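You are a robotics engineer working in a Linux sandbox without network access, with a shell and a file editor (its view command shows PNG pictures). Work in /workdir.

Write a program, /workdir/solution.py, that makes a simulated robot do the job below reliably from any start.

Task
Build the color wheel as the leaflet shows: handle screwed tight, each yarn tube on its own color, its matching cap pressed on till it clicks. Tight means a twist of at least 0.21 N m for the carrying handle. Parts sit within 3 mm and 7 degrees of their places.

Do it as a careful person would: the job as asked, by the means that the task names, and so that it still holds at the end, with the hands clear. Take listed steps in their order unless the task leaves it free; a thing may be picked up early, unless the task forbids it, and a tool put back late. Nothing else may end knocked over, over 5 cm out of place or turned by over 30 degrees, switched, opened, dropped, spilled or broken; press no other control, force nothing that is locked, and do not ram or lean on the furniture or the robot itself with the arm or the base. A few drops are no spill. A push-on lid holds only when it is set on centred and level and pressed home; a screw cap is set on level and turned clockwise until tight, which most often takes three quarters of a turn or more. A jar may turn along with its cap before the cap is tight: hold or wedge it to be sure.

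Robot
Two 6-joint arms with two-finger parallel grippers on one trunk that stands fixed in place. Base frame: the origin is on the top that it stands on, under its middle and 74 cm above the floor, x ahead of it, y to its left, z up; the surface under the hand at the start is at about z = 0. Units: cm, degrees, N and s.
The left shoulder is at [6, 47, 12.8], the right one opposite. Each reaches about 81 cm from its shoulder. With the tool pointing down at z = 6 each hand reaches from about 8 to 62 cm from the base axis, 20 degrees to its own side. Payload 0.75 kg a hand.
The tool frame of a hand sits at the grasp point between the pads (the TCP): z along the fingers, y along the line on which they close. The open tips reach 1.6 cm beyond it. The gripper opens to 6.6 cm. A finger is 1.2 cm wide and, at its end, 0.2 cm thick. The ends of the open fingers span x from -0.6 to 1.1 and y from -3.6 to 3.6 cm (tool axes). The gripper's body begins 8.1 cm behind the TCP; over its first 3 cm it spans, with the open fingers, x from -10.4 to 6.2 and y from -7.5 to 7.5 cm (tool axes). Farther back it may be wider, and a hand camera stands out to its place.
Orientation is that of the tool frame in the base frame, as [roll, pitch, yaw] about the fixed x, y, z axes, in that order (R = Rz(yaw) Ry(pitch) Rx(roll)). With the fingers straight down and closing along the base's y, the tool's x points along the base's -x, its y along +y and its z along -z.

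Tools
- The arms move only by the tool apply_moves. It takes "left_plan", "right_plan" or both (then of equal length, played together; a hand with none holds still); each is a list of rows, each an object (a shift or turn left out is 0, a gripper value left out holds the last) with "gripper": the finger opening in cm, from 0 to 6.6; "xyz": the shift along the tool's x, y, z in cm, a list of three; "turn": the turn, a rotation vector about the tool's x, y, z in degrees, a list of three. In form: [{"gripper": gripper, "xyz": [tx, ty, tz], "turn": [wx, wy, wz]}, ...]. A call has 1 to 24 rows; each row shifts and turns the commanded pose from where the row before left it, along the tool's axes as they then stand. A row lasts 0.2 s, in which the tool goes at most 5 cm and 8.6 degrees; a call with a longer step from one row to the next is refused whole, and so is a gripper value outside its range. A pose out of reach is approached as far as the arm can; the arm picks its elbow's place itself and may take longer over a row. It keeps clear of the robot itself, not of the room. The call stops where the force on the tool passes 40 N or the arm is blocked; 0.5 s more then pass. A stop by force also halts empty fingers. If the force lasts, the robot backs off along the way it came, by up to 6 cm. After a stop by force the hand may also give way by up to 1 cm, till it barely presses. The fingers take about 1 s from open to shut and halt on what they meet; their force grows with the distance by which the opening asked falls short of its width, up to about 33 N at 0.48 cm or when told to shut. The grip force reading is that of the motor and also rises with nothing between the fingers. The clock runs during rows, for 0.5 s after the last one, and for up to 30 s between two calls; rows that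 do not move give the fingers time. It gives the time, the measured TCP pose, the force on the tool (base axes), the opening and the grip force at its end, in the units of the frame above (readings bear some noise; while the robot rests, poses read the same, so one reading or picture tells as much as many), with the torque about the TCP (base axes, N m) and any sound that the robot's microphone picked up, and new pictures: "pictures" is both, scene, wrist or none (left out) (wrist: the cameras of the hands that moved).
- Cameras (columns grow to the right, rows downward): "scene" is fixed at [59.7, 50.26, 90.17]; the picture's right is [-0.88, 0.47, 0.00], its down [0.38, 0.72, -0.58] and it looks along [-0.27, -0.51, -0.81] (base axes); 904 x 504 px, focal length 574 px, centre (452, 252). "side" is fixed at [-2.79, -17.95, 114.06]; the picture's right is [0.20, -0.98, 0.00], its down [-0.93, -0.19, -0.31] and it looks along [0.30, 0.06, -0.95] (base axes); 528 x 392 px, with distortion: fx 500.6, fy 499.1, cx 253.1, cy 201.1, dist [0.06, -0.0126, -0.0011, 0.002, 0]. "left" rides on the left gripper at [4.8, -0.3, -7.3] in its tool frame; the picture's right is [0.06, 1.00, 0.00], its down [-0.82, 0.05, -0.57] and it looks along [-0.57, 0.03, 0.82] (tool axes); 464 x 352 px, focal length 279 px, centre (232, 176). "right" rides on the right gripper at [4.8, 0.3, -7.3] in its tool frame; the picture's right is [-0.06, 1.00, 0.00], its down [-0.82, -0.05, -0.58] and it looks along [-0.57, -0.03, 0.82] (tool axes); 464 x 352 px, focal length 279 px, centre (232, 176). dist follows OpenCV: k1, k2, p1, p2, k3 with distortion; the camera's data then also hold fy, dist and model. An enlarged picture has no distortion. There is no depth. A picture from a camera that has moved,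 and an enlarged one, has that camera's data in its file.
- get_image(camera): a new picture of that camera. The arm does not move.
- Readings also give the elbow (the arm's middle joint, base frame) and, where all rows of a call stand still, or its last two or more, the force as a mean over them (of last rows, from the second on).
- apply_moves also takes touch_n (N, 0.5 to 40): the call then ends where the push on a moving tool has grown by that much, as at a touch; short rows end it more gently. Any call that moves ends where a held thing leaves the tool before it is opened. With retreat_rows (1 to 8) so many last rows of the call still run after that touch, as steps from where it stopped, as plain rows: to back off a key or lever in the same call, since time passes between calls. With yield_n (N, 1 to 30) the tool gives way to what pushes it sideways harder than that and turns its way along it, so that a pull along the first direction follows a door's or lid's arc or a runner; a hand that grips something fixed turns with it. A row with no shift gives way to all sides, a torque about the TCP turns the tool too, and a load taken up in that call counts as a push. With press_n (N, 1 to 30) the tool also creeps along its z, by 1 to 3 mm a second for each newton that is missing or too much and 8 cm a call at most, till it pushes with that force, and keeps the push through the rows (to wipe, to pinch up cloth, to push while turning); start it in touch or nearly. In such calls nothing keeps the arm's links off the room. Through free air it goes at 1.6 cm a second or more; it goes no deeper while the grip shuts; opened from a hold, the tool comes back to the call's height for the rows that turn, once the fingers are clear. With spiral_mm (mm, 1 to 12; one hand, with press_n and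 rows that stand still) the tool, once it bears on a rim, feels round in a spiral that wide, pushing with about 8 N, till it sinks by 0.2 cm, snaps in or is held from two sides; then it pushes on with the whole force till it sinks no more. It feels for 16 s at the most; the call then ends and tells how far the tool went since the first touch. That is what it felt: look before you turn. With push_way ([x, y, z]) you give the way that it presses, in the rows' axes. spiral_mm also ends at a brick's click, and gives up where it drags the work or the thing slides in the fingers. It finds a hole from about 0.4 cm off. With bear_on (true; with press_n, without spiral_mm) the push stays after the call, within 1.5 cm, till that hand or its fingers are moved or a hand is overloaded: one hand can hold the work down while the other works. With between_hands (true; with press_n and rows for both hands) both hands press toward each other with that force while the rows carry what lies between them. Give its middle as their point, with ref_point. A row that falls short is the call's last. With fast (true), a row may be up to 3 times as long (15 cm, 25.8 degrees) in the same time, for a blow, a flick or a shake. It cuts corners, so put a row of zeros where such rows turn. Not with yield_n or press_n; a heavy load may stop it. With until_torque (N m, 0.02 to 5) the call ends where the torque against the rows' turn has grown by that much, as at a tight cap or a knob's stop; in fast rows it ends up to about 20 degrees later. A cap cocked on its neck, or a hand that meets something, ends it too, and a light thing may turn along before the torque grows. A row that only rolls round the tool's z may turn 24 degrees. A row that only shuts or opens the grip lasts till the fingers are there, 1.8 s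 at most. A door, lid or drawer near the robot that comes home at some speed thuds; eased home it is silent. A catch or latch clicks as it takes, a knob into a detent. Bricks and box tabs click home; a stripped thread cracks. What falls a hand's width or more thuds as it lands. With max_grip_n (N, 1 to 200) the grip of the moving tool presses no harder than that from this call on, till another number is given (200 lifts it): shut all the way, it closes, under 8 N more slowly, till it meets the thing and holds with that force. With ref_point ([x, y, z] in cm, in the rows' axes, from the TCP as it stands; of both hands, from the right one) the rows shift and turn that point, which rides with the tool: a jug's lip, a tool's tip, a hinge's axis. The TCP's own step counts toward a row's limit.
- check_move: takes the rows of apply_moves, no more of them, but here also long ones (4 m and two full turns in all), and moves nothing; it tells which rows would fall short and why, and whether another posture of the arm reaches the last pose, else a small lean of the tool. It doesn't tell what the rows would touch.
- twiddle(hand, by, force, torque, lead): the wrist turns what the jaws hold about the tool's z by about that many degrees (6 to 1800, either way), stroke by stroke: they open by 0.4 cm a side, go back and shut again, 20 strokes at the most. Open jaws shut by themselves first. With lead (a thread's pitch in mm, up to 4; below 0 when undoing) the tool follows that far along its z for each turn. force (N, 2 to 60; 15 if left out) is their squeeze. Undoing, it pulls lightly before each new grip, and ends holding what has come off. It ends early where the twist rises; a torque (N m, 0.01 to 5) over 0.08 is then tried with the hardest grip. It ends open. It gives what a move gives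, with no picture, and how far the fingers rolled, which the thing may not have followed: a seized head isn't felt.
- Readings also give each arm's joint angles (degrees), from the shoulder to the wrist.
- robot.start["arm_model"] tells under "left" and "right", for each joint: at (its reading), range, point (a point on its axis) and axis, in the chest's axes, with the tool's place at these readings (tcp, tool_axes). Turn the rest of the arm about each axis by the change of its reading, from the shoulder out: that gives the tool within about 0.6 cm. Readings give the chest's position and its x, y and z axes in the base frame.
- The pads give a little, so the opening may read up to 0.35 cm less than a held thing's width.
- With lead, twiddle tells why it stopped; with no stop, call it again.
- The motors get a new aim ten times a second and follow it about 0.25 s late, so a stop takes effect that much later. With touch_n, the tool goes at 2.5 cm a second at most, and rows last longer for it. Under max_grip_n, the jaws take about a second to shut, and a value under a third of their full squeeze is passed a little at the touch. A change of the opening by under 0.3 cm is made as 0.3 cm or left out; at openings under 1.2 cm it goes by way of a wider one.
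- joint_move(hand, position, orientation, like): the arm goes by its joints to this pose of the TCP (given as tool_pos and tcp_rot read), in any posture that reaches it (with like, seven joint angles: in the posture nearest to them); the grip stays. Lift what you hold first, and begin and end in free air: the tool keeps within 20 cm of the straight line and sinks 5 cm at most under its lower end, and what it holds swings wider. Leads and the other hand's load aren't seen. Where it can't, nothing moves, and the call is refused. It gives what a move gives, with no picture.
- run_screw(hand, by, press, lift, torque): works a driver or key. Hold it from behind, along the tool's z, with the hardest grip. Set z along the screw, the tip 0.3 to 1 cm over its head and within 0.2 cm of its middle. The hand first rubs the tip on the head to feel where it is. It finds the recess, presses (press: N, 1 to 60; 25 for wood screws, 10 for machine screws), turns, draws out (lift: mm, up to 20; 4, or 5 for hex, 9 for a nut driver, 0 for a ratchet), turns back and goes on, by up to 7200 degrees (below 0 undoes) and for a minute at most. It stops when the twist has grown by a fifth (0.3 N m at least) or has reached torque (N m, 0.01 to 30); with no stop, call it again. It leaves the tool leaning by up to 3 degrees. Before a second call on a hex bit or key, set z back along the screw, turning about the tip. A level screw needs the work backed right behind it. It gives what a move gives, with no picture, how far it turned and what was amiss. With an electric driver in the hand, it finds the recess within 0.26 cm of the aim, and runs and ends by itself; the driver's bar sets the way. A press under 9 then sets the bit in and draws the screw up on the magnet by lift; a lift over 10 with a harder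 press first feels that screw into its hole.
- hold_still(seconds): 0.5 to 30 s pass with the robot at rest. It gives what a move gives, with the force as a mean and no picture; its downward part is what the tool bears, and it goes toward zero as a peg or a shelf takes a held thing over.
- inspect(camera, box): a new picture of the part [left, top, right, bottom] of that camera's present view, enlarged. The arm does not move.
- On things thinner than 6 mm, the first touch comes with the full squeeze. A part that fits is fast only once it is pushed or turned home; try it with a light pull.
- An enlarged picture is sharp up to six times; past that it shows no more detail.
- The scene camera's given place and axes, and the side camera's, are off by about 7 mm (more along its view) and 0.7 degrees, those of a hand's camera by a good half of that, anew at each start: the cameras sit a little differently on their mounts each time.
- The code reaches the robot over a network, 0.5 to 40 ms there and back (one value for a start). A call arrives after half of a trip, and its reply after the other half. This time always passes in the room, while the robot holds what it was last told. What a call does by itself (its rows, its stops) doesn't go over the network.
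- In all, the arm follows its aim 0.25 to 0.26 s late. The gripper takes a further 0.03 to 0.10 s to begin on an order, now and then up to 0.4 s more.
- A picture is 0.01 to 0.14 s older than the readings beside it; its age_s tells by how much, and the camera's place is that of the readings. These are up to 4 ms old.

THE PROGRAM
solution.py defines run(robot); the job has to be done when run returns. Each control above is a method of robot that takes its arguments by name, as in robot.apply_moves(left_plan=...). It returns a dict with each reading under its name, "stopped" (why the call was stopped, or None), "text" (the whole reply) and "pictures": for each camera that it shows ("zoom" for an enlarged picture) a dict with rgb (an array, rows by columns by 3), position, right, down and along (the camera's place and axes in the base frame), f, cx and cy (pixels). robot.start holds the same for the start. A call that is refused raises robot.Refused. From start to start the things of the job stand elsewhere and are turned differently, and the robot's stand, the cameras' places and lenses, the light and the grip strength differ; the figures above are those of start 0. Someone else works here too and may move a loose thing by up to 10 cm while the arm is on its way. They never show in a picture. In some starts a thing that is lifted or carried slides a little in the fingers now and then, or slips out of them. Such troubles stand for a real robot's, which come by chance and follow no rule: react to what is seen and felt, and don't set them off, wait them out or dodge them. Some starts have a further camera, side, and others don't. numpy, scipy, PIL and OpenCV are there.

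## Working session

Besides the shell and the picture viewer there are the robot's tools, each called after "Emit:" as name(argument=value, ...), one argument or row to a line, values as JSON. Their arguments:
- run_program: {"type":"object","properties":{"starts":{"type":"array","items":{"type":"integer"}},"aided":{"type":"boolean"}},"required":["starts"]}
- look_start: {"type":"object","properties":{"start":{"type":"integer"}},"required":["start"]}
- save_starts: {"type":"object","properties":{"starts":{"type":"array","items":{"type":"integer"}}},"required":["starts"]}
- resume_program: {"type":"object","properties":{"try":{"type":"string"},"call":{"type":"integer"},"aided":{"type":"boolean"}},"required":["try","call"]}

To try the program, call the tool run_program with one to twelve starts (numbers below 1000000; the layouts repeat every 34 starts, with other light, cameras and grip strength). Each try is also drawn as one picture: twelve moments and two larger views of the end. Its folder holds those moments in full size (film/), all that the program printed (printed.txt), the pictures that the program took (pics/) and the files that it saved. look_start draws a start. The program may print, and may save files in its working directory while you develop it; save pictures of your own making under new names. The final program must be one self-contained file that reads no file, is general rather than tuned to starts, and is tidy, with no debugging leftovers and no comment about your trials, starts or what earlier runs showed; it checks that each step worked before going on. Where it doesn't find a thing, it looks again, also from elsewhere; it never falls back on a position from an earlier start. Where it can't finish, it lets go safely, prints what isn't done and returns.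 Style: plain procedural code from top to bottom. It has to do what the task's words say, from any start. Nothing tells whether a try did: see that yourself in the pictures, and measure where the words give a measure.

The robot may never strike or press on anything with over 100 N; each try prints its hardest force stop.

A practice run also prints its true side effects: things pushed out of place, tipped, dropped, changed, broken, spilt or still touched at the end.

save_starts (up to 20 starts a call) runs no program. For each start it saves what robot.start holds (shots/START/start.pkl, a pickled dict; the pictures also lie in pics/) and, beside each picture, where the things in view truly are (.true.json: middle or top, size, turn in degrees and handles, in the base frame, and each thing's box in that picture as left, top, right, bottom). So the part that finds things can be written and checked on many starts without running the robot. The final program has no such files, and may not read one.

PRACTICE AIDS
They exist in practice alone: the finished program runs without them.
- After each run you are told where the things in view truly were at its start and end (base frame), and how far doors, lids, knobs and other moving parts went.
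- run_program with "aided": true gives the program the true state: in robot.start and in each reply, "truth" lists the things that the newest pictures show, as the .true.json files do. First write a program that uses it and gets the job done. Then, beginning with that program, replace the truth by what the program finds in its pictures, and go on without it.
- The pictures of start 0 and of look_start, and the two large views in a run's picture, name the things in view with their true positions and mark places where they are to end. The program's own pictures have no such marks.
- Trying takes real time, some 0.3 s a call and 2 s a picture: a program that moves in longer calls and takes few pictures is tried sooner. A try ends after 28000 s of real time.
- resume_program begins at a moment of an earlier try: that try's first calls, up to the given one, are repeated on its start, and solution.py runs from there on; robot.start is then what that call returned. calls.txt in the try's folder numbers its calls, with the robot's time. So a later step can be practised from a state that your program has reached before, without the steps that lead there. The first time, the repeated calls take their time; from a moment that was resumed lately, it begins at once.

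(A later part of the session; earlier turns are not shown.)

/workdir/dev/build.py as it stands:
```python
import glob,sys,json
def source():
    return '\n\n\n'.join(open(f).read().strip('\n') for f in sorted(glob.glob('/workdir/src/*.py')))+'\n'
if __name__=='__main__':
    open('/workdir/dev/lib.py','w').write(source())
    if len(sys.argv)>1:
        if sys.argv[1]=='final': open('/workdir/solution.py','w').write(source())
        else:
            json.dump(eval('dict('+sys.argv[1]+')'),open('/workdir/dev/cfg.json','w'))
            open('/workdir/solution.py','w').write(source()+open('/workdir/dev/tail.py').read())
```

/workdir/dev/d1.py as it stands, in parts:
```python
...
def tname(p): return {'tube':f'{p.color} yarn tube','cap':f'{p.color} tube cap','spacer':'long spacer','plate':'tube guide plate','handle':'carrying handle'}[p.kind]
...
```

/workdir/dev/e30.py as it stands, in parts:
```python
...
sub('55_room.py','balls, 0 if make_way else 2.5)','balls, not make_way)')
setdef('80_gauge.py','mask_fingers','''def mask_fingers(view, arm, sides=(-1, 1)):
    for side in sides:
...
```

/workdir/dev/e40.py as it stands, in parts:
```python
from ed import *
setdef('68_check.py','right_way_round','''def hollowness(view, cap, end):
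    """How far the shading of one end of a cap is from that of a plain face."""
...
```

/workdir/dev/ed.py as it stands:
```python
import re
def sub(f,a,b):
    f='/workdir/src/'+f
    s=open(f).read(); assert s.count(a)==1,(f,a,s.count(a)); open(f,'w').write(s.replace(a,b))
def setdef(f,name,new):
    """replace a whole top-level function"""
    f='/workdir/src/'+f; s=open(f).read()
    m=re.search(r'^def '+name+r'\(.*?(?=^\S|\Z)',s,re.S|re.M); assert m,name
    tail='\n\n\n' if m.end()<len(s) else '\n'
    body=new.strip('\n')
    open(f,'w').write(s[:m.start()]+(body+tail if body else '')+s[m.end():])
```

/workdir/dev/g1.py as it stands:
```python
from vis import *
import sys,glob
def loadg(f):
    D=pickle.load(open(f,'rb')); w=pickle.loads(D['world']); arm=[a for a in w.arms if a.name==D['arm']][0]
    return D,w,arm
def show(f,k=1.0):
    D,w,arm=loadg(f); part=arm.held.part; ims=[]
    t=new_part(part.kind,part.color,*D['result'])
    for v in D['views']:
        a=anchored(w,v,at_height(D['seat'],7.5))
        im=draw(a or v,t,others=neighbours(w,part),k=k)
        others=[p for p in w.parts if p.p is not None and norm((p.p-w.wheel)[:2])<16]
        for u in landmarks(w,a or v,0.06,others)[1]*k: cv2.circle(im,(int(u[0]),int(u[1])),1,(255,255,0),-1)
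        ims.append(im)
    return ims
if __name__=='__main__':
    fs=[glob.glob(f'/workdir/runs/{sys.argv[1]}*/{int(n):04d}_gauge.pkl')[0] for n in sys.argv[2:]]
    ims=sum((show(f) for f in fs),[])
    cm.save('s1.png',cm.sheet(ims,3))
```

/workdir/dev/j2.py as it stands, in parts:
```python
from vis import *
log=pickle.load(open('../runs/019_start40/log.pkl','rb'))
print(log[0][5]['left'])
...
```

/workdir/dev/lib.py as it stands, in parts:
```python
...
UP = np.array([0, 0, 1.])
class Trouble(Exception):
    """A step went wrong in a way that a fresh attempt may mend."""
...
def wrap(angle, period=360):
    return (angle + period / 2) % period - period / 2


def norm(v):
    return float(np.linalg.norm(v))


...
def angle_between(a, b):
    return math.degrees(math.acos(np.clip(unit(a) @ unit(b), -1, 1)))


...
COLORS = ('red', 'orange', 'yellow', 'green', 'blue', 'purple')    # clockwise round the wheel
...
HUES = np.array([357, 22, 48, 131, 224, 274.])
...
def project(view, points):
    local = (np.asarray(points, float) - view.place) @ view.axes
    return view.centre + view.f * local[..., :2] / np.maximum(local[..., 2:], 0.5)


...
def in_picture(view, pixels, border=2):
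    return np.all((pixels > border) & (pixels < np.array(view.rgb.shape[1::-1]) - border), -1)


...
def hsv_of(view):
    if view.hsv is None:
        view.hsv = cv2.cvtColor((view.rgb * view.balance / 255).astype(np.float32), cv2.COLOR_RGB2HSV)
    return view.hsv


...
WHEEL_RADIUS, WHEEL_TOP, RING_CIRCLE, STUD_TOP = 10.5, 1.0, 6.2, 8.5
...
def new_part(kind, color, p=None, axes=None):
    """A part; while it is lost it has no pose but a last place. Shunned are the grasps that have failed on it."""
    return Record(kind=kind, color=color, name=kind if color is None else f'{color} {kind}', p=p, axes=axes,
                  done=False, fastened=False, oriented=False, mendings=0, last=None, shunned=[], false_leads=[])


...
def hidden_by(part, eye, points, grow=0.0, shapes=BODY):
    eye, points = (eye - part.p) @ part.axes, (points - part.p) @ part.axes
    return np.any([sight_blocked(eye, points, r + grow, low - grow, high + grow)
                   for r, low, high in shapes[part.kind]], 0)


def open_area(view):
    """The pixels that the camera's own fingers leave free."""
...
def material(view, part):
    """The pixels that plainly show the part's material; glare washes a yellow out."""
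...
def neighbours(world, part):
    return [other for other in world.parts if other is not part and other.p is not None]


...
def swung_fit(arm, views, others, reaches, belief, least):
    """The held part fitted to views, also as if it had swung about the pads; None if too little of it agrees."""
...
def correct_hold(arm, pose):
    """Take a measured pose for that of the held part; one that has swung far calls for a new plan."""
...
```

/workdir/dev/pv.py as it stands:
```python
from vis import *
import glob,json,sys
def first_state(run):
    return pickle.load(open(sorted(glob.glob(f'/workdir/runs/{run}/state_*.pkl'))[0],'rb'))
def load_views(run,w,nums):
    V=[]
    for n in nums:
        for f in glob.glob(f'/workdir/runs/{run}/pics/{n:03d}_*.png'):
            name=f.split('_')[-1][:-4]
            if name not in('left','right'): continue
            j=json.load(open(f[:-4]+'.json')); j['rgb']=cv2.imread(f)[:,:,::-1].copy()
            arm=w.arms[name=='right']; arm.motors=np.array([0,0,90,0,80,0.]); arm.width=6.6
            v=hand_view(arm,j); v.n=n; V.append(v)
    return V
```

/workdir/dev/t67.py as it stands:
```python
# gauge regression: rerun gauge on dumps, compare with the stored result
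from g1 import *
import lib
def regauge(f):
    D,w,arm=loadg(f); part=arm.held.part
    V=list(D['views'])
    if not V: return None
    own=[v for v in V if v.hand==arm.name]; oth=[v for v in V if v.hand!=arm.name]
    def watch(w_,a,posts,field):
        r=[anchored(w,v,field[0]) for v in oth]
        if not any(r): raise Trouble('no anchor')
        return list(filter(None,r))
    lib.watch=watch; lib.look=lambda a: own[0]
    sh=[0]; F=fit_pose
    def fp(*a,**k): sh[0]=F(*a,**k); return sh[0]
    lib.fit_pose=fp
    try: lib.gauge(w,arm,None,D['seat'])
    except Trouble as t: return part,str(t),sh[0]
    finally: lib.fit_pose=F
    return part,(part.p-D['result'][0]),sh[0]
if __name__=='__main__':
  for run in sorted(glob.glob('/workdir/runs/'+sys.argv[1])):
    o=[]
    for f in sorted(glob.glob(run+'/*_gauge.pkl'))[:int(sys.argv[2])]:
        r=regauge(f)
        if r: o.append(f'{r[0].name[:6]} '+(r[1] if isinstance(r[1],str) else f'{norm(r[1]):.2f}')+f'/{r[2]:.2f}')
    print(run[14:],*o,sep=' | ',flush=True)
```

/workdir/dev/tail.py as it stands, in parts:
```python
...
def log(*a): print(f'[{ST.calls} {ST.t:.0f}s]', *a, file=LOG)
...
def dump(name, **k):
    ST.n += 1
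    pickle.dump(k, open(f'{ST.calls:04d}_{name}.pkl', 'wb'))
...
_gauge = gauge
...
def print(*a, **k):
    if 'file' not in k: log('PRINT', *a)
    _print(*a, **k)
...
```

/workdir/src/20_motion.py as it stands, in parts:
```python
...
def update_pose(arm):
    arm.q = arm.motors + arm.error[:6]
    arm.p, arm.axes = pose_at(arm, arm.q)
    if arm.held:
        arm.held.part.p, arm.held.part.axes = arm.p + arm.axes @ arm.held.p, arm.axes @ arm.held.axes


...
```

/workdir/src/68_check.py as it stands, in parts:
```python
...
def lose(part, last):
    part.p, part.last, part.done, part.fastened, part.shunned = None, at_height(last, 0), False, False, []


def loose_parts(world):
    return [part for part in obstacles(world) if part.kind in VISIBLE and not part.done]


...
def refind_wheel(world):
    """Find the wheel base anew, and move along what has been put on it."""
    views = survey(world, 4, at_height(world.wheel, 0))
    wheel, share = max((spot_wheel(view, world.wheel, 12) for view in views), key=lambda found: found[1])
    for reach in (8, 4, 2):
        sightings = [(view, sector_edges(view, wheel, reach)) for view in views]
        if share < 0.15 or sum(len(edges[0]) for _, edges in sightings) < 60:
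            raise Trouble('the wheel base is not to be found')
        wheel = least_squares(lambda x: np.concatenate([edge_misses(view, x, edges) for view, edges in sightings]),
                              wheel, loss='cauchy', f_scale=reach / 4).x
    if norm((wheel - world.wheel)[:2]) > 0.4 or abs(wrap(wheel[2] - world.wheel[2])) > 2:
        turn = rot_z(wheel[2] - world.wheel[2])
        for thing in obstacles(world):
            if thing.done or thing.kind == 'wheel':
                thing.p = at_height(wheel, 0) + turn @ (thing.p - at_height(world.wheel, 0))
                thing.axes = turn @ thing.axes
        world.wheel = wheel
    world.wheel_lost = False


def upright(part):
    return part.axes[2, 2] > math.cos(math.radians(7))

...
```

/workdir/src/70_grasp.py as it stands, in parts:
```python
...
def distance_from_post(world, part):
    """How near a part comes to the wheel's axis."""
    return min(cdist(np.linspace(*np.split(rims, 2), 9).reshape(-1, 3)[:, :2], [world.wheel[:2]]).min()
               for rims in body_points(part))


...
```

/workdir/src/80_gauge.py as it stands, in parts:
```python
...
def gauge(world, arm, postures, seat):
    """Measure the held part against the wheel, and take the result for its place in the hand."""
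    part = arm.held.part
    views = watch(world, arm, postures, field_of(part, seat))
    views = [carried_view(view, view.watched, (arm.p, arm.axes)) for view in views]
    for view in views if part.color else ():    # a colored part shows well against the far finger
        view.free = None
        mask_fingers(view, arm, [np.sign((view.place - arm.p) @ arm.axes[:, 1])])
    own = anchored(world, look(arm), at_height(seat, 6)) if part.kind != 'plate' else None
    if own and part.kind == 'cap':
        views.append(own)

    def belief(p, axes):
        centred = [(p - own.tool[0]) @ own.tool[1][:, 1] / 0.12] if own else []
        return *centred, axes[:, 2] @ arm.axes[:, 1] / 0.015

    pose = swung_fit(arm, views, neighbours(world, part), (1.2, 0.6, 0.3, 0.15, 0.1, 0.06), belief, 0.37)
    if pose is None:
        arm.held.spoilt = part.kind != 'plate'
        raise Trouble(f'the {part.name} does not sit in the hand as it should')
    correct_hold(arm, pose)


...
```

```bash
cd /workdir/dev; grep -n "def distance_from_post" -A4 ../src/*.py; grep -n "^HUE" ../src/*.py; cat > t69.py <<'EOF'
from pv import *
from d1 import tname
import collections
R=collections.defaultdict(list)
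for d in sorted(glob.glob('/workdir/runs/04[2-9]*')):
    run=d[14:]
    try: w=first_state(run)
    except Exception: continue
    V=load_views(run,w,range(2,90))[:28]
    if not V: continue
    out=[]
    for p in w.parts:
        if p.kind!='cap' or p.p is None: continue
        own=[];oth=collections.Counter()
        for v in V:
            P=p.p+0.8*p.axes[:,2]
            if (P-v.place)@v.axes[:,2]<5 or norm(P-v.place)>55: continue
            px=project(v,P)
            if not in_picture(v,px,5): continue
            x,y=px.astype(int)
            if not open_area(v)[y-4:y+5,x-4:x+5].all(): continue
            if any(hidden_by(o,v.place,P[None],0.8)[0] for o in neighbours(w,p)): continue
            hs=np.median(hsv_of(v)[y-2:y+3,x-2:x+3].reshape(-1,3),0)
            m=material(v,p)[y-2:y+3,x-2:x+3].mean(); own.append(m); R[p.color].append([*hs,m])
            for c in COLORS:
                if c!=p.color and material(v,new_part('cap',c))[y-2:y+3,x-2:x+3].mean()>0.5: oth[c]+=1
        if own and (np.mean(own)<0.7 or oth): out.append(f'{p.color} {np.mean(own):.2f}/{len(own)} {dict(oth)}')
    print(run,*out,sep=' | ',flush=True)
for c,r in R.items():
    r=np.array(r); r[:,0]=wrap(r[:,0]-HUES[COLORS.index(c)])
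    print(c,len(r),np.percentile(r[:,0],[1,5,50,95,99]).round(),np.percentile(r[:,1],[1,5,50,95]).round(2),np.percentile(r[:,2],[1,50,95]).round(2))
pickle.dump(dict(R),open('/tmp/hsv.pkl','wb'))
EOF
timeout 550 python t69.py
```

```text
../src/70_grasp.py:55:def distance_from_post(world, part):
../src/70_grasp.py-56-    """How near a part comes to the wheel's axis."""
../src/70_grasp.py-57-    return min(cdist(np.linspace(*np.split(rims, 2), 9).reshape(-1, 3)[:, :2], [world.wheel[:2]]).min()
../src/70_grasp.py-58-               for rims in body_points(part))
../src/70_grasp.py-59-
../src/30_camera.py:6:HUES = np.array([357, 22, 48, 131, 224, 274.])
../src/30_camera.py:7:HUE_WIDTHS = np.array([15, 12, 12, 40, 26, 28.])
042_start229
042_start230
042_start231 | orange 0.64/5 {}
042_start233 | orange 0.58/7 {}
042_start234
042_start235 | orange 0.50/6 {}
042_start236
042_start237
047_start340
047_start341
047_start342
047_start343
047_start344
047_start348
047_start349
047_start356
047_start370
047_start373
048_start373
049_start374
049_start375
049_start376
049_start377
049_start378
049_start382
049_start383
049_start390
049_start404
049_start407
red 222 [0. 1. 2. 3. 4.] [0.42 0.49 0.71 0.77] [0.56 0.86 0.99]
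orange 164 [-2. -2.  2.  6.  9.] [0.38 0.46 0.65 0.83] [0.71 0.95 1.03]
yellow 228 [-4. -3. -0. 12. 17.] [0.38 0.48 0.7  0.91] [0.74 0.94 1.03]
purple 199 [-2. -1.  1.  3.  4.] [0.37 0.38 0.53 0.61] [0.41 0.67 0.83]
blue 157 [-0. -0.  1.  4.  5.] [0.42 0.5  0.62 0.73] [0.49 0.76 0.88]
green 167 [-4. -2.  1.  3.  3.] [0.36 0.39 0.53 0.64] [0.42 0.63 0.8 ]
```

```bash
cd /workdir/dev; python g1.py 049_start390 616 782; cat ../src/75_take.py
```

```text
# ---------------------------------------------------------------- taking and leaving parts

def gripping(arm):
    return 2.1 < arm.width < thickness(arm.held.part) + 0.3


def check_grip(arm):
    if not gripping(arm):
        raise Trouble(f'the {arm.held.part.name} is not held well: the opening is {arm.width:.1f} cm')


def matching_axes(axes, part):
    """The axes nearest to the given ones that, by its symmetry, describe the part as it is."""
    up = part.axes[:, 2] * (np.sign(part.axes[:, 2] @ axes[:, 2]) if part.kind == 'spacer' else 1)
    axes = turn_onto(axes[:, 2], up) @ axes
    return axes @ rot_z(wrap(heading(axes.T @ part.axes[:, 0]), 60)) if part.kind == 'plate' else axes


def refit_neighbours(world, part, view):
    for other in neighbours(world, part):
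        if not other.done and norm((other.p - part.p)[:2]) < 8 and in_picture(view, project(view, other.p), 15):
            trial = Record(**vars(other))
            if fit_pose(trial, [view], neighbours(world, other), (0.8, 0.4, 0.2), near_pose(other, 0.5, 2)) > 0.6:
                other.p = trial.p


def take(world, stance):
    """Go for a part, close the fingers on it and lift it; False if a closer look calls for a new plan."""
    arm, part = stance.arm, stance.hold.part
    travel(world, arm, stance.back, stance.width)
    view = look(arm)
    refit(world, part, [view])
    if part.kind == 'cap' and not part.oriented and right_way_round(world, part, view) < 0:
        examine(world, part)
        return False
    watch_for_strays(world, view, part.p)
    refit_neighbours(world, part, view)
    axes = matching_axes(stance.axes, part)
    p, tool = tool_for(stance.hold, part.p, axes)
    way = straight_path(arm, p, tool)
    if (way is None or norm(part.p - stance.p) > 1.5 or angle_between(axes[:, 2], stance.axes[:, 2]) > 12
            or clearance(world, arm, way, hand_balls(stance.width), [part]).min() < 0):
        return False
    arm.stance = stance
    part.shunned.append(tool)
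    glide(arm, p - 1.8 * tool[:, 2], tool, step=2)
    refit(world, part, [look(arm)], 0.35)
    p, tool = tool_for(stance.hold, part.p, matching_axes(axes, part))
    for back in (0.9, 0):
        glide(arm, p - back * tool[:, 2], tool, free=back > 0)
        if (p - arm.p) @ tool[:, 2] > back + 0.5:
            raise Trouble(f'the fingers met something on their way to the {part.name}')
    set_grip(arm, 0, GRIP_FORCE[part.kind])
    part.axes = matching_axes(axes, part)
    hold = hold_between(arm.p, arm.axes, part, part)
    hold.p[1], hold.axes = 0, turn_onto(hold.axes[:, 2], hold.axes[:, 2] * [1, 0, 1]) @ hold.axes
    arm.held = hold
    check_grip(arm)
    overhang = BODY['plate'][0][0] + 0.4 - distance_from_post(world, part)
    if world.plate.done and part.p[2] < PLATE_LEVEL - 1 and overhang > 0:
        glide(arm, arm.p + 0.6 * UP + overhang * unit(at_height(part.p - world.wheel, 0)), step=1)
    glide(arm, at_height(arm.p, pose_at(arm, stance.above)[0][2]), step=1.5)
    check_grip(arm)
    arm.stance, part.shunned, part.false_leads, part.mendings = None, [], [], 0
    return True


def carry(world, stance):
    travel(world, stance.arm, stance.above)
    check_grip(stance.arm)
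    stance.arm.stance = stance


def lower(arm, p, axes, step):
    """Come down to a tool pose by small steps, or until something holds the tool back."""
    top = arm.p[2] - p[2]
    for height in np.linspace(top, 0, max(1, math.ceil(top / step)) + 1)[1:]:
        before = arm.p[2]
        glide(arm, p + height * UP, axes, free=False)
        if arm.p[2] - p[2] - height > 1.3 * step and before - arm.p[2] < 0.45 * step:
            return


def let_go(arm):
    """Open the fingers and draw the hand back along them."""
    arm.held = None
    set_grip(arm, arm.stance.width if arm.stance else OPEN)
    arm.stance = None
    for back in np.arange(BACK, 0, -1):
        path = straight_path(arm, arm.p - back * arm.axes[:, 2], arm.axes)
        if path and comfortable(path[-1], 1):
            follow(arm, path, step=2)
            return


def put_down(world, stance):
    arm, part = stance.arm, stance.hold.part
    carry(world, stance)
    watch_for_strays(world, refit_in_hand(arm), stance.p)
    p, tool = tool_for(arm.held, stance.p, turn_onto(part.axes[:, 2], stance.axes[:, 2]) @ part.axes)
    glide(arm, p + 1.4 * UP, tool, step=1.5)
    glide(arm, p + 0.7 * UP, tool)
    lower(arm, p - 0.8 * UP, tool, 0.25)
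    let_go(arm)
    if part.kind == 'cap' and part.axes[2, 2] > 0.6:    # let go on its edge, it tips down flat
        edge = min(body_points(part)[0], key=lambda point: point[2])
        part.p, part.axes = edge + thickness(part) / 2 * unit(at_height(part.p - edge, 0)) + 0.8 * UP, np.eye(3)
```

View /workdir/view/s1.png

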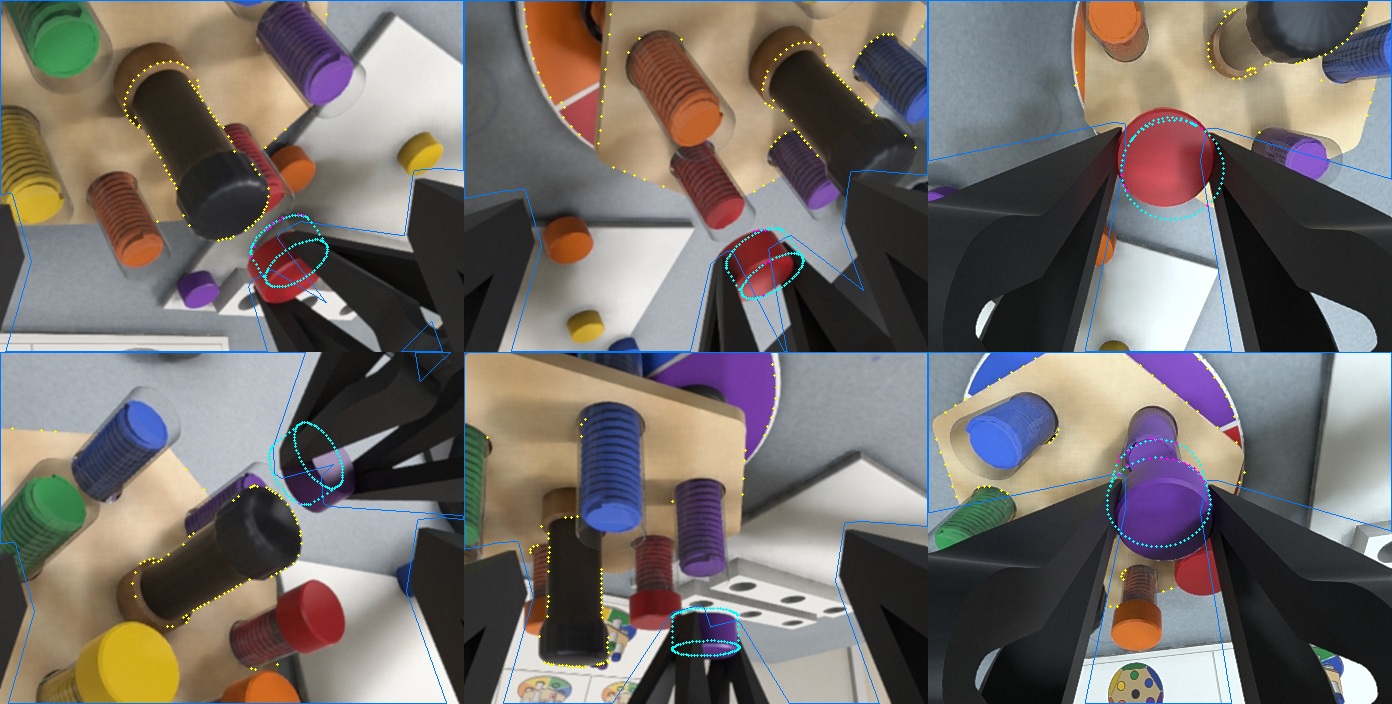

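```bash
cd /workdir/dev; grep -h -c "does not sit" ../runs/0[34]*/log.txt | paste -sd' '; grep "does not sit" ../runs/0[34]*/log.txt | sed 's/..\/runs\///; s/log.txt//' | cut -c1-70
python - <<'EOF'
from ed import *
sub('80_gauge.py',"""    pose = swung_fit(arm, views, neighbours(world, part), (1.2, 0.6, 0.3, 0.15, 0.1, 0.06), belief, 0.37)
    if pose is None:
        arm.held.spoilt = part.kind != 'plate'
        raise Trouble(f'the {part.name} does not sit in the hand as it should')
    correct_hold(arm, pose)
""","""    for start in [part.p] + ([part.p + own.tool[0] - arm.p] if own else []):
        part.p = start
        pose = swung_fit(arm, views, neighbours(world, part), (1.2, 0.6, 0.3, 0.15, 0.1, 0.06), belief, 0.37)
        if pose:
            return correct_hold(arm, pose)
    update_pose(arm)
    arm.held.spoilt = part.kind != 'plate'
    raise Trouble(f'the {part.name} does not sit in the hand as it should')
""")
EOF
python build.py; grep -n "def update_pose" -A10 ../src/20_motion.py
cat > t70.py <<'EOF'
from t67 import *
from d1 import tname
import re
for lf in sorted(glob.glob('/workdir/runs/0[34]*/log.txt')):
    for l in open(lf):
        if 'does not sit' in l:
            n=int(l[1:].split()[0]); f=lf[:-7]+f'{n:04d}_gauge.pkl'
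            if not glob.glob(f): continue
            try: r=regauge(f)
            except Exception as e: print(f,'ERR',e); continue
            D,w,arm=loadg(f); T=D['truth']; t=T.get(tname(r[0]))
            off=np.array(T[tname(w.plate)]['centre'])-w.plate.p if tname(w.plate) in T and w.plate.done else 0
            print(f[14:],r[0].name,r[1] if isinstance(r[1],str) else r[1].round(2),round(r[2],2),'err',t and (r[0].p+off-t['centre']).round(2),t and t['tilt'],round(angle_between(r[0].axes[:,2],UP)))
EOF
python t70.py
```

```text
0 0 0 0 0 0 0 0 0 0 0 0 0 0 0 0 0 0 0 0 0 0 0 0 0 0 0 0 0 0 0 0 0 0 0 0 0 0 0 0 0 0 0 0 0 0 0 0 0 0 0 0 0 0 2 0 0
049_start390/:[616 806s] PRINT red cap: the red cap does not sit in th
049_start390/:[782 1041s] PRINT purple cap: the purple cap does not si
48:def update_pose(arm):
49-    arm.q = arm.motors + arm.error[:6]
50-    arm.p, arm.axes = pose_at(arm, arm.q)
51-    if arm.held:
52-        arm.held.part.p, arm.held.part.axes = arm.p + arm.axes @ arm.held.p, arm.axes @ arm.held.axes
53-
54-
55-def sag(q):
56-    return weight_torques(q) * SOFTNESS
57-
58-
049_start390/0616_gauge.pkl red cap the red cap does not sit in the hand as it should 0.22 err [-0.55  0.05 -0.14] 1 0
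049_start390/0782_gauge.pkl purple cap [0.43 0.23 0.3 ] 0.24 err [-0.04  0.28  0.15] 1 2
```

```bash
cd /workdir/dev; python - <<'EOF'
from ed import *
sub('80_gauge.py',"""    for start in [part.p] + ([part.p + own.tool[0] - arm.p] if own else []):
        part.p = start
        pose = swung_fit(arm, views, neighbours(world, part), (1.2, 0.6, 0.3, 0.15, 0.1, 0.06), belief, 0.37)
        if pose:
            return correct_hold(arm, pose)
    update_pose(arm)
    arm.held.spoilt = part.kind != 'plate'
    raise Trouble(f'the {part.name} does not sit in the hand as it should')
""","""    pose = swung_fit(arm, views, neighbours(world, part), (1.2, 0.6, 0.3, 0.15, 0.1, 0.06), belief, 0.37)
    if pose is None:
        arm.held.spoilt = part.kind != 'plate'
        raise Trouble(f'the {part.name} does not sit in the hand as it should')
    correct_hold(arm, pose)
""")
sub('68_check.py',"""        world.wheel = wheel
    world.wheel_lost = False
""","""        world.wheel = wheel
        for part in loose_parts(world):     # it may have been pushed along, or a sector taken for it
            if distance_from_post(world, part) < WHEEL_RADIUS + 1:
                lose(part, part.p)
    world.wheel_lost = False
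""")
EOF
python build.py; python lint.py; cat ../src/60_start.py; cat ../src/70_grasp.py
```

```text
unused run
long []
blank []


# ---------------------------------------------------------------- getting one's bearings

def fixture(kind, p, axes=np.eye(3)):
    return new_part(kind, None, np.array(p, float), axes)


def new_world(robot):
    left, right = new_arm(robot, 'left'), new_arm(robot, 'right')
    left.other, right.other = right, left
    parts = [new_part(kind, None) for kind in ('spacer', 'plate', 'handle')]
    parts += [new_part(kind, color) for kind in ('tube', 'cap') for color in TUBE_ORDER]
    fixtures = [fixture('pole', (0, 0, 0), rot_y(-17)), fixture('unseen things', (0, 0, 0)),
                fixture('unseen leaflet', (48, 0, 0), rot_y(20))]
    fixtures += [fixture('arm base', at_height(shoulder, 0)) for shoulder in SHOULDER.values()]
    return Record(robot=robot, arms=[left, right], parts=parts, fixtures=fixtures, wheel=None,
                  spacer=parts[0], plate=parts[1], handle=parts[2], strays=[], wheel_lost=False,
                  setbacks=0, rng=np.random.default_rng(0))


def free_arms(world):
    return [arm for arm in world.arms if not arm.held]


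def scene_view(world):
    return as_view(world.robot.get_image(camera='scene')['pictures']['scene'])


def rough_wheel(world):
    """The wheel's rough pose, from the first view that shows enough of it."""
    def views():
        yield scene_view(world)
        yield from map(look, world.arms)
        for arm in world.arms:
            park(world, arm)
        yield scene_view(world)
        yield from survey(world, 4, np.array([28, 0, 0]))

    for view in views():
        wheel, share = spot_wheel(view, (28, 0), 25)
        if share > 0.35:
            return wheel
    raise Trouble('the wheel base is nowhere to be seen')


def calibrate(world):
    """Find the errors of both arms and their cameras from views of the wheel."""
    for arm in world.arms:
        arm.error = np.zeros(len(ERROR_SPREAD))
        update_pose(arm)
    wheel, sightings = rough_wheel(world), []
    for arm in world.arms:
        park(world, arm.other)

        def allowed(q):
            return clearance(world, arm, [q], hand_balls(OPEN))[0] > 3.5

        for q in telling_postures(arm, wheel, 8, allowed):
            travel(world, arm, q)
            view = look(arm)
            match = match_pattern(view, wheel)
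            if match:
                sightings.append((view, match[0]))
                wheel = match[1]
    if min(sum(view.hand == arm.name for view, _ in sightings) for arm in world.arms) < 5:
        raise Trouble('too few views showed the wheel')
    world.wheel, misses = solve_calibration(world.arms, sightings, wheel)
    if max(misses) > 1.5:
        raise Trouble('the views of the wheel do not agree')
    for arm in world.arms:
        arm.balance[:] = white_balance([view for view, _ in sightings if view.hand == arm.name])
    for view, _ in sightings:
        view.hsv = None
    return [view for view, _ in sightings]


def overview_postures(world, arm, count):
    """Random postures that look down on the table from high up."""
    side, found = np.sign(SHOULDER[arm.name][1]), []
    for _ in range(6 * count):
        lean = world.rng.normal(0, 14, 2)
        axes = turn_matrix([*lean, 0]) @ tool_down(world.rng.uniform(0, 360), -20)
        place = world.rng.uniform((12, -4, 34), (44, 56, 46)) * [1, side, 1]
        q = joints_for(arm, place - axes @ CAMERA_PLACE[arm.name], axes)
        if comfortable(q) and abs(q[5]) < 140:
            found.append(q)
    return [q for q, room in zip(found, clearance(world, arm, found, hand_balls(OPEN))) if room > 3][:count]


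def coverage(view, cells):
    """How well a view shows each of these points."""
    sight = cells - view.place
    shown = (sample(open_area(view), project(view, cells), True, 0) > 0) & (sight @ view.axes[:, 2] > 5)
    return shown * np.minimum(1, 44 / np.linalg.norm(sight, axis=1)) ** 2 * np.clip(-unit(sight)[:, 2] * 3 - 1.5, 0, 1)


def survey(world, count, around=None, earlier=()):
    """Take count views that, with the earlier ones, best cover the table or the part of it round a point."""
    cells = level_grid((33, 0), 60, 4, 3).reshape(-1, 3)
    cells = cells[(cells[:, 0] > 8) & (cells[:, 0] < 58)]
    need = np.where(cells[:, 1] > 0, 1.5, 1.0) if around is None else np.exp(-cdist(cells, [around])[:, 0] / 8)
    for view in earlier:
        need = need * 0.75 ** coverage(view, cells)
    options, chosen = [], []
    for arm in free_arms(world):
        sample_view = hand_view(arm, arm.first_picture)
        sample_view.width = OPEN
        open_area(sample_view)
        for q in overview_postures(world, arm, 200):
            sample_view.place, sample_view.axes = hand_camera(arm.name, arm.error, q)
            options.append((arm, q, coverage(sample_view, cells)))
    for _ in range(count):
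        arm, q, shown = options.pop(int(np.argmax([need @ option[2] for option in options])))
        need = need * 0.45 ** shown
        chosen.append((arm, q))
    views = []
    for arm in world.arms[::-1]:
        postures = [q for owner, q in chosen if owner is arm]
        while postures:
            travel(world, arm, postures.pop(int(np.argmin([norm(q - arm.q) for q in postures]))), OPEN)
            views.append(look(arm))
    return views


# ---------------------------------------------------------------- choosing grasps
#
# A hold is a part's pose in the tool frame. The fingers close across the part's axis, at some
# height along it; the hold's lean is the angle between that axis and the tool's. A stance is a
# way for an arm to take or leave a part in a given pose with a given hold.

STEPS = ('spacer', 'plate', 'handle', 'tube', 'cap')
GRIP_HEIGHTS = {'spacer': (1.1, 0), 'plate': (0.5,), 'handle': (2.4, 0.3, -2.4),
                'tube': (3.3, 1.5, 0, -2.5), 'cap': (0.1,)}
GRIP_FORCE = {'spacer': 20, 'plate': 30, 'handle': 24, 'tube': 20, 'cap': 20}
SEAT_HEIGHT = {'spacer': 3.1, 'plate': 6.2, 'handle': 10.5, 'tube': 5.75, 'cap': 10.0}
ENTRY = {'spacer': 7.5, 'plate': 3.3, 'handle': 1.3, 'tube': 4.8, 'cap': 1.3}       # first touch, over the seat
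SEATING_LEAN = {'spacer': 30, 'plate': 30, 'handle': 0, 'tube': 20, 'cap': 20}
LEANS = (0, 10, -10, 20, -20, 30, -30, 45, -45, 60, -60, 90, -90, 110, -110, 130, -130, 150, -150, 165, -165, 180)
BACK = 6


def new_hold(part, lean, height):
    axes = tool_down(30, lean).T
    return Record(part=part, p=np.array([0, 0, 1]) - height * axes[:, 2], axes=axes, spoilt=False)


def lean_of(hold):
    return angle_between(hold.axes[:, 2], np.array([0, 0, -1]))


def thickness(part):
    """The part's width where the fingers take it."""
    return 2 * max(radius for radius, _, _ in BODY[part.kind] if radius < 3)


def tool_for(hold, p, axes):
    """The tool pose that puts the held part in a pose."""
    tool = axes @ hold.axes.T
    return p - tool @ hold.p, tool


def seat_of(world, part):
    """The pose in which a part is to end."""
    if part.color is None:
        return at_height(world.wheel, SEAT_HEIGHT[part.kind]), rot_z(world.wheel[2])
    middle, angle = world.wheel, world.wheel[2] - 60 * COLORS.index(part.color)
    if world.plate.done:
        middle, angle = world.plate.p, angle + wrap(heading(world.plate.axes[:, 0]) - angle, 60)
    return at_height(middle + RING_CIRCLE * direction(angle), SEAT_HEIGHT[part.kind]), np.eye(3)


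def its_turn(world, part):
    """Whether the leaflet's steps before the part's own are done."""
    return all(other.done for other in world.parts if STEPS.index(other.kind) < STEPS.index(part.kind))


def distance_from_post(world, part):
    """How near a part comes to the wheel's axis."""
    return min(cdist(np.linspace(*np.split(rims, 2), 9).reshape(-1, 3)[:, :2], [world.wheel[:2]]).min()
               for rims in body_points(part))


def find_stance(world, arm, hold, p, axes, rise=3, liking=None):
    """The best stance from which the hand can both back away open and rise with the part; or None."""
    part = hold.part
    if part.kind != 'plate':
        axes = rot_z(heading(axes[:, 2])) @ rot_y(angle_between(axes[:, 2], UP))
    options = []
    for spin in range(0, 360, 60 if part.kind == 'plate' else 15):
        tcp, tool = tool_for(hold, p, axes @ rot_z(spin))
        if tool[2, 2] > -0.4 or abs(tool[2, 1]) > 0.45 or not comfortable(joints_for(arm, tcp, tool)):
            continue
        way = [joints_for(arm, tcp + shift, tool) for shift in (*np.outer((0, 1.5, 3.5, BACK), -tool[:, 2]), rise * UP)]
        if not comfortable(way[3], 3):
            del way[3]
        if all(comfortable(q, 3) for q in way):
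            cost = 0.5 * max(map(strain, way)) + 4 * abs(tool[2, 1]) + (liking(tool) if liking else 0) + whim(world)
            options.append((cost, way, tool))
    best, ground = None, np.vstack(body_points(new_part(part.kind, None, p, axes)))[:, 2].min()
    for cost, way, tool in sorted(options, key=lambda option: option[0]):
        for extra, gap in ((0, 2.4), (0.5, 1.2)):
            if best and cost + extra > best.cost:
                continue
            width = thickness(part) + gap
            room = clearance(world, arm, way, hand_balls(width), [part]).min()
            tips = p[2] + ((hand_balls(width)[:, :3] - hold.p) @ tool[2]).min()
            total = cost + extra + 3 * max(0, 1.2 - room) ** 2 + 50 * max(0, ground + 0.2 - tips)
            if room > 0.1 and (best is None or total < best.cost):
                best = Record(arm=arm, hold=hold, cost=total, p=p, axes=tool @ hold.axes, tool=tool, width=width,
                              q=way[0], back=way[-2], above=way[-1])
    return best


def seating_stance(world, arm, hold):
    """The stance that seats the held part, turned so that the other arm can look across the fingers."""
    part = hold.part
    if hold.spoilt or lean_of(hold) > SEATING_LEAN[part.kind] + (5 if part.kind == 'handle' else 9):
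        return None
    p, axes = seat_of(world, part)
    watcher = unit(at_height(shoulder_of(arm.other) - p, 0))
    return find_stance(world, arm, hold, p, axes, ENTRY[part.kind] + 2.5,
                       lambda tool: 1.5 * (tool[:, 0] @ watcher) ** 2 + (lean_of(hold) / 25) ** 2)


def taking_stances(world, part):
    """The best stance for each arm and hold in which the part can be taken from where it is."""
    stances = []
    rise = max(3, SEAT_HEIGHT[part.kind] + ENTRY[part.kind] + 1 - part.p[2]) if on_the_wheel(world, part) else 3

    def liking(tool):
        return sum(3 * math.exp(-norm(turn_vector(tool.T @ failed)) / 25) for failed in part.shunned)

    poses = [part.axes, flipped(part).axes] if part.kind == 'spacer' else [part.axes]
    for lean in LEANS[:7] if part.kind == 'plate' or upright(part) and part.kind == 'tube' else LEANS:
        for rank, height in enumerate(GRIP_HEIGHTS[part.kind]):
            hold = new_hold(part, lean, height)
            for arm, axes in itertools.product(world.arms, poses) if held_balls(hold)[:, 2].min() > -5.5 else ():
                stance = find_stance(world, arm, hold, part.p, axes, rise, liking)
                if stance:
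                    stance.cost += 0.6 * rank + 2 * (1 + stance.tool[2, 2])
                    stances.append(stance)
    return sorted(stances, key=lambda stance: stance.cost)


def on_the_wheel(world, part):
    return norm((part.p - world.wheel)[:2]) < RING_CIRCLE + 1


def free_spots(world, part, span):
    """Level places on the table or the boards for a part that spans so far from its middle, and the room round each."""
    spots = level_grid((30, 0), 48, 2, 0).reshape(-1, 3)
    spots = spots[(spots[:, 0] > 9) & (spots[:, 0] < 50)]
    level = np.ones(len(spots), bool)
    for board in (thing for thing in world.fixtures if thing.kind == 'board'):
        beyond = (np.abs((spots - board.p) @ board.axes)[:, :2] - [13.5, 13.9]).max(1)
        level &= np.abs(beyond) > span + 1.2
        spots[beyond < 0, 2] = 0.8
    room = np.min([gaps_to(thing, spots + 0.7 * UP) for thing in obstacles(world, [part]) if thing.kind != 'board'], 0)
    keep = level & (room > span + 1.5)
    return spots[keep], room[keep] - BODY[part.kind][0][0]


def likely_spots(world, part, span, giver, taker):
    """A few free spots that suit both the arm that puts the part down and the one that takes it next."""
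    spots, room = free_spots(world, part, span)
    cost = 0.08 * np.maximum(7 - room, 0) ** 2 + cdist(spots, [part.p])[:, 0] / 60 + spots[:, 2]
    for arm, easy in ((giver, 52), (taker, 48)):
        reach = cdist(spots[:, :2], [shoulder_of(arm)[:2]])[:, 0]
        cost += (np.maximum(reach - easy, 0) / 7) ** 2 + (np.maximum(34 - reach, 0) / 7) ** 2
    chosen = []
    for _ in range(8 if len(spots) else 0):
        chosen.append(spots[cost.argmin()])
        cost += 3 * np.exp(-cdist(spots, chosen[-1:])[:, 0] / 3)
    return chosen


def ways_to_rest(part):
    """Tilts in which a part may be let go on a level place, each with its span, its middle's height and a penalty."""
    radius, bottom = BODY[part.kind][0][:2]
    tilts = {'plate': {0: 2.5}, 'cap': {0: 2.5, 22: 8, 40: 12, 90: 25, 180: 45}}.get(part.kind, {0: 2.5, 90: 25})
    return [(tilt, max(radius, -bottom * (tilt == 90)), np.abs(rot_y(tilt)[2]) @ [radius, 0, -bottom], penalty)
            for tilt, penalty in tilts.items()]


def plan_move(world, part, takes):
    """Choose one of the stances that take a part, and the one that leaves it: on its seat or on the way there."""
    plans = []
    for take in takes if its_turn(world, part) else ():
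        seating = seating_stance(world, take.arm, take.hold)
        if seating:
            plans.append((take.cost + seating.cost, take, seating, True))
    holds = [new_hold(part, lean, GRIP_HEIGHTS[part.kind][0]) for lean in LEANS]
    finals = sorted(filter(None, (seating_stance(world, arm, hold) for arm in world.arms for hold in holds[:7])),
                    key=lambda stance: stance.cost)
    if not finals:
        raise Trouble(f'neither arm reaches the place of the {part.name}')
    for (tilt, span, lift, penalty), giver in itertools.product(ways_to_rest(part), world.arms):
        mine = [take for take in takes if take.arm is giver and abs(lean_of(take.hold) - tilt) < 66][:8]
        nexts = finals[:4] if tilt < 90 else [Record(arm=giver, hold=hold, cost=3) for hold in holds
                                              if 25 < tilt - lean_of(hold) < 55]
        spots = likely_spots(world, part, span, giver, nexts[0].arm) if mine else ()
        for spot, turn in itertools.product(spots, range(0, 360, 45) if tilt else (0,)):
            least = min((plan[0] for plan in plans), default=math.inf) - penalty
            if mine[0].cost + nexts[0].cost > least:
                break
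            p, rest = spot + lift * UP, rot_z(turn) @ rot_y(tilt)
            settled = (spot + 0.8 * UP, np.eye(3)) if 0 < tilt < 90 else (p, rest)
            retakes = ((after, find_stance(world, after.arm, after.hold, *settled)) for after in nexts)
            onward = min((after.cost + retake.cost for after, retake in retakes if retake), default=12)
            for take in (take for take in mine if take.cost + onward < least):
                leave = find_stance(world, giver, take.hold, p, rest)
                if leave:
                    plans.append((penalty + take.cost + leave.cost + onward, take, leave, False))
    if not plans:
        raise Trouble(f'there is no way to move the {part.name}')
    return min(plans, key=lambda plan: plan[0])[1:]
```

```bash
cd /workdir/dev; cat ../src/55_room.py
```

```text
# ---------------------------------------------------------------- keeping clear of things
#
# Fixtures are shaped like the parts, with boxes (two opposite corners) besides the cylinders.

BODY.update({
    'wheel': [(WHEEL_RADIUS, 0, WHEEL_TOP), (1.0, 0, STUD_TOP)],
    'pole': [(5.5, -2, 80)],
    'arm base': [(11.5, 0, 9), (7.0, 0, 17)],
    'board': [((-13.5, -13.9, 0), (13.5, 13.9, 0.8))],
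    'racks': [((1.5, -10.1, 0), (11.8, 10.1, 2.8))],
    'pegs': [((-3.8, -11, 0), (3.8, 3, 1.6)), ((-8.3, 9.3, 0), (-6.7, 10.9, 2.4)), ((6.5, 9.6, 0), (7.5, 10.6, 2.4))],
    'leaflet': [((0, -21.1, -12), (14, 21.1, 30.2))],
    'unseen things': [((-10, -90, 0), (90, 90, 11.5))],
    'unseen leaflet': [((0, -60, -5), (20, 60, 45))],
})
FINGER_LEVELS = np.array([[1.6, -0.3, 0.8, 0.1, 0.25], [0, -1.0, 1.3, 0.15, 1.05],        # z, x range, y range
                          [-2.5, -1.8, 2.0, 0.4, 2.15], [-5, -2.85, 2.85, 0.7, 3.05], [-7, -2.85, 2.85, 0.7, 3.2]])
HAND_BALLS = np.array([[x, y, -8.6, 2.1] for x in (-1.4, 1.4) for y in np.linspace(-6.3, 6.3, 7)]
                      + [[x, y, z, 2.2] for x in (-10.1, -7.6, -5.1) for y in (-1.9, 1.9) for z in (-9.6, -12.2)]
                      + [[4.6, y, z, 2.0] for y in (-0.8, 0.8) for z in (-8.2, -10.2)]
                      + [[0, 0, z, 5.2] for z in (-13, -16.5)])


def hand_balls(width):
    """Balls (x, y, z, radius) in the tool frame that cover the fingers and the hand's body."""
    levels = np.array([[np.interp(-z, -FINGER_LEVELS[:, 0], column) for column in FINGER_LEVELS.T]
                       for z in (1.6, 0.9, 0.1, -0.8, -1.8, -2.9, -4, -5, -6.2)])
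    fingers = [[x, side * (width / 2 + y), z, 0.1] for z, x0, x1, y0, y1 in levels for side in (-1, 1)
               for x, y in ((x0, y0), (x1, y0), (x0, y1), ((x0 + x1) / 2, y1), (x1, y1))]
    return np.vstack([fingers, HAND_BALLS])


def held_balls(held):
    rims = [circle(radius, z, np.linspace(0, 360, 8 if radius < 3 else 30, endpoint=False))[0]
            for radius, low, high in BODY[held.part.kind] for z in np.linspace(low, high, 2 + int((high - low) / 2))]
    points = held.p + np.vstack(rims) @ held.axes.T
    return np.hstack([points, np.full((len(points), 1), 0.15)])


def balls_at(arm, postures, balls):
    """Centres (a row for each posture) and radii of the hand's balls and the forearm's."""
    centres = []
    for q in postures:
        elbow, wrist, tcp, axes = skeleton(q)
        centres.append(np.vstack([tcp + balls[:, :3] @ axes.T, np.linspace(wrist, elbow, 7)]))
    return shoulder_of(arm) + np.array(centres), np.append(balls[:, 3], [4.8] * 7)


def carried_balls(arm, width=None):
    balls = hand_balls(arm.width if width is None else width)
    return np.vstack([balls, held_balls(arm.held)]) if arm.held else balls


def box_gaps(local, low, high):
    beyond = np.maximum(low - local, local - high)
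    return np.linalg.norm(np.maximum(beyond, 0), axis=-1) + np.minimum(beyond.max(-1), 0)


def gaps_to(thing, points):
    local = (points - thing.p) @ thing.axes
    return np.min([cylinder_gaps(local, *shape) if len(shape) == 3 else box_gaps(local, *shape)
                   for shape in BODY[thing.kind]], 0)


def obstacles(world, without=()):
    held = [arm.held.part for arm in world.arms if arm.held]
    return [thing for thing in world.fixtures + world.parts
            if thing.p is not None and not any(thing is other for other in (*without, *held))]


def clearance(world, arm, postures, balls, without=()):
    """The room that is left round the arm in each posture; fingertips may come close to what is flat."""
    centres, radii = balls_at(arm, postures, balls)
    flat_bonus = 0.5 * (radii < 0.12)
    gaps = centres[..., 2] + flat_bonus
    for thing in obstacles(world, without):
        near = ((centres - thing.p) ** 2).sum(-1) < (18 if thing.kind in VISIBLE else 200) ** 2
        if near.any():
            bonus = np.broadcast_to(flat_bonus, near.shape)[near] if thing.kind in ('board', 'pegs') else 0
            gaps[near] = np.minimum(gaps[near], gaps_to(thing, centres[near]) + bonus)
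    return (gaps - radii).min(1)


def room_between_arms(arm, postures, others=None):
    """The least distance from the arm in these postures to the other arm, in its present or the given ones."""
    mine, my_radii = balls_at(arm, postures, carried_balls(arm)[::2])
    theirs, their_radii = balls_at(arm.other, others or [arm.other.q], carried_balls(arm.other)[::2])
    apart = cdist(mine.reshape(-1, 3), theirs.reshape(-1, 3))
    return (apart - np.tile(my_radii, len(mine))[:, None] - np.tile(their_radii, len(theirs))).min()


# ---------------------------------------------------------------- finding a way

def joint_line(a, b):
    return list(np.linspace(a, b, 2 + int(np.abs(b - a).max() / 3)))


def ways_out(arm, q):
    """Paths that raise the hand from a posture by more and more."""
    p, axes = pose_at(arm, q)
    ways = [[q]]
    for rise in (3, 7, 12):
        path = straight_path(arm, p + rise * UP, axes, q)
        if path and comfortable(path[-1], 0):
            ways.append([q] + path)
    for way in (ways[0], ways[-1]):
        last = way[-1]
        raised = last + np.array([0, -14, 0, 0, 0, 0]), last + np.array([0, -26, 14, 0, 0, 0])
        folded = np.array([last[0], *PARKED[1:5], last[5]])
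        ways += [way + joint_line(last, end)[1:] for end in (*raised, folded) if comfortable(end, 0)]
    return ways


def plan_path(world, arm, goal, balls, shun_other, widening):
    """The shortest of some raised paths to a posture, with more and more room away from its ends; or None."""
    ends = np.array([arm.p, pose_at(arm, goal)[0]])
    room_at_ends = np.minimum(clearance(world, arm, [arm.q, goal], balls), 3) - 0.3
    apart = min(2.5, room_between_arms(arm, [arm.q]) - 0.3)

    def clear(path):
        places = np.array([pose_at(arm, q)[0] for q in path])
        needed = np.minimum((room_at_ends + widening * cdist(places, ends)).min(1), 2.2)
        return (np.all(clearance(world, arm, path, balls) > needed)
                and (not shun_other or room_between_arms(arm, path[::2]) > apart))

    def length(way):
        return sum(np.abs((b - a) * [1, 1, 0.6, 0.4, 0.4, 0.3]).max() for a, b in zip(way, way[1:]))

    outs, ins = ([(way, length(way)) for way in ways_out(arm, q) if clear(way)] for q in (arm.q, goal))
    pairs = [(out_length + in_length + length([out[-1], into[-1]]), out, into)
             for out, out_length in outs for into, in_length in ins]
    for _, out, into in sorted(pairs, key=lambda pair: pair[0]):
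        middle = joint_line(out[-1], into[-1])
        if clear(middle):
            return out[1:] + middle[1:] + into[-2::-1]
    return None


def travel(world, arm, goal, width=None, make_way=True):
    """Take the arm to a posture; the other arm parks if it is in the way and may give way."""
    balls = carried_balls(arm, max(arm.width, width or 0))
    for widening, speed in ((0.2, 5 if arm.held else 7), (0.07, 3), (0.02, 2)):
        path = plan_path(world, arm, goal, balls, not make_way, widening)
        if path:
            if make_way and min(room_between_arms(arm, path[::2]) + 4, room_between_arms(arm, [goal])) < 9:
                park(world, arm.other)
            follow(arm, path, speed, 2.3 * speed, grip=width, rest=1)
            return
    raise Trouble(f'no clear way for the {arm.name} arm')


def park(world, arm):
    if np.abs(arm.q - PARKED).max() > 3:
        travel(world, arm, PARKED, make_way=False)


def view_postures(arm, target, distances, tilts, step=20):
    """Postures in which the hand's camera has the target in the part of its picture above the fingers."""
    for azimuth in range(0, 360, step):
        for tilt in tilts:
            gaze = rot_z(azimuth) @ rot_y(180 + tilt)
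            for roll in range(0, 360, 30):
                axes = gaze @ rot_z(roll) @ rot_y(23)
                for distance in distances:
                    place = target - distance * gaze[:, 2]
                    q = joints_for(arm, place - axes @ CAMERA_PLACE[arm.name], axes)
                    if comfortable(q):
                        yield q, place


def whim(world):
    """A chance cost that grows with every setback, so that the same choice is not made over and over."""
    return world.rng.uniform(0, max(0, world.setbacks - 1))


def best_view(world, arm, target, distances, tilts, cost, others=None):
    """The cheapest view posture that has room; with others, also beside these postures of the other arm."""
    options = [(np.abs(q - arm.q).max() / 150 + 0.5 * strain(q) + cost(place) + whim(world), q)
               for q, place in view_postures(arm, target, distances, tilts)]
    balls = hand_balls(OPEN)
    for _, q in sorted(options, key=lambda option: option[0]):
        if clearance(world, arm, [q], balls)[0] > 2.2 and (not others or room_between_arms(arm, [q], others) > 4.5):
            return q
    return None


def closeup(arm, target, half):
    """An enlarged view that reaches half cm to either side of the target."""
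    place, axes = hand_camera(arm.name, arm.error, arm.q)
    given = arm.first_picture
    local = (target - place) @ axes
    size = np.array(given['rgb'].shape[1::-1])
    reach = size / 2 * np.clip(given['f'] * half / local[2] / (size[1] / 2), 1 / 6, 1)
    middle = np.clip(size / 2 + given['f'] * local[:2] / local[2], reach, size - reach)
    reply = arm.robot.inspect(camera=arm.name, box=[*(middle - reach).tolist(), *(middle + reach).tolist()])
    return hand_view(arm, reply['pictures']['zoom'])
```

```bash
cd /workdir/dev; python build.py "dump=1"; cat cfg.json; df -h /workdir | tail -1
```

```text
{"dump": 1}/dev/vda        252G   16G   66G  19% /
```

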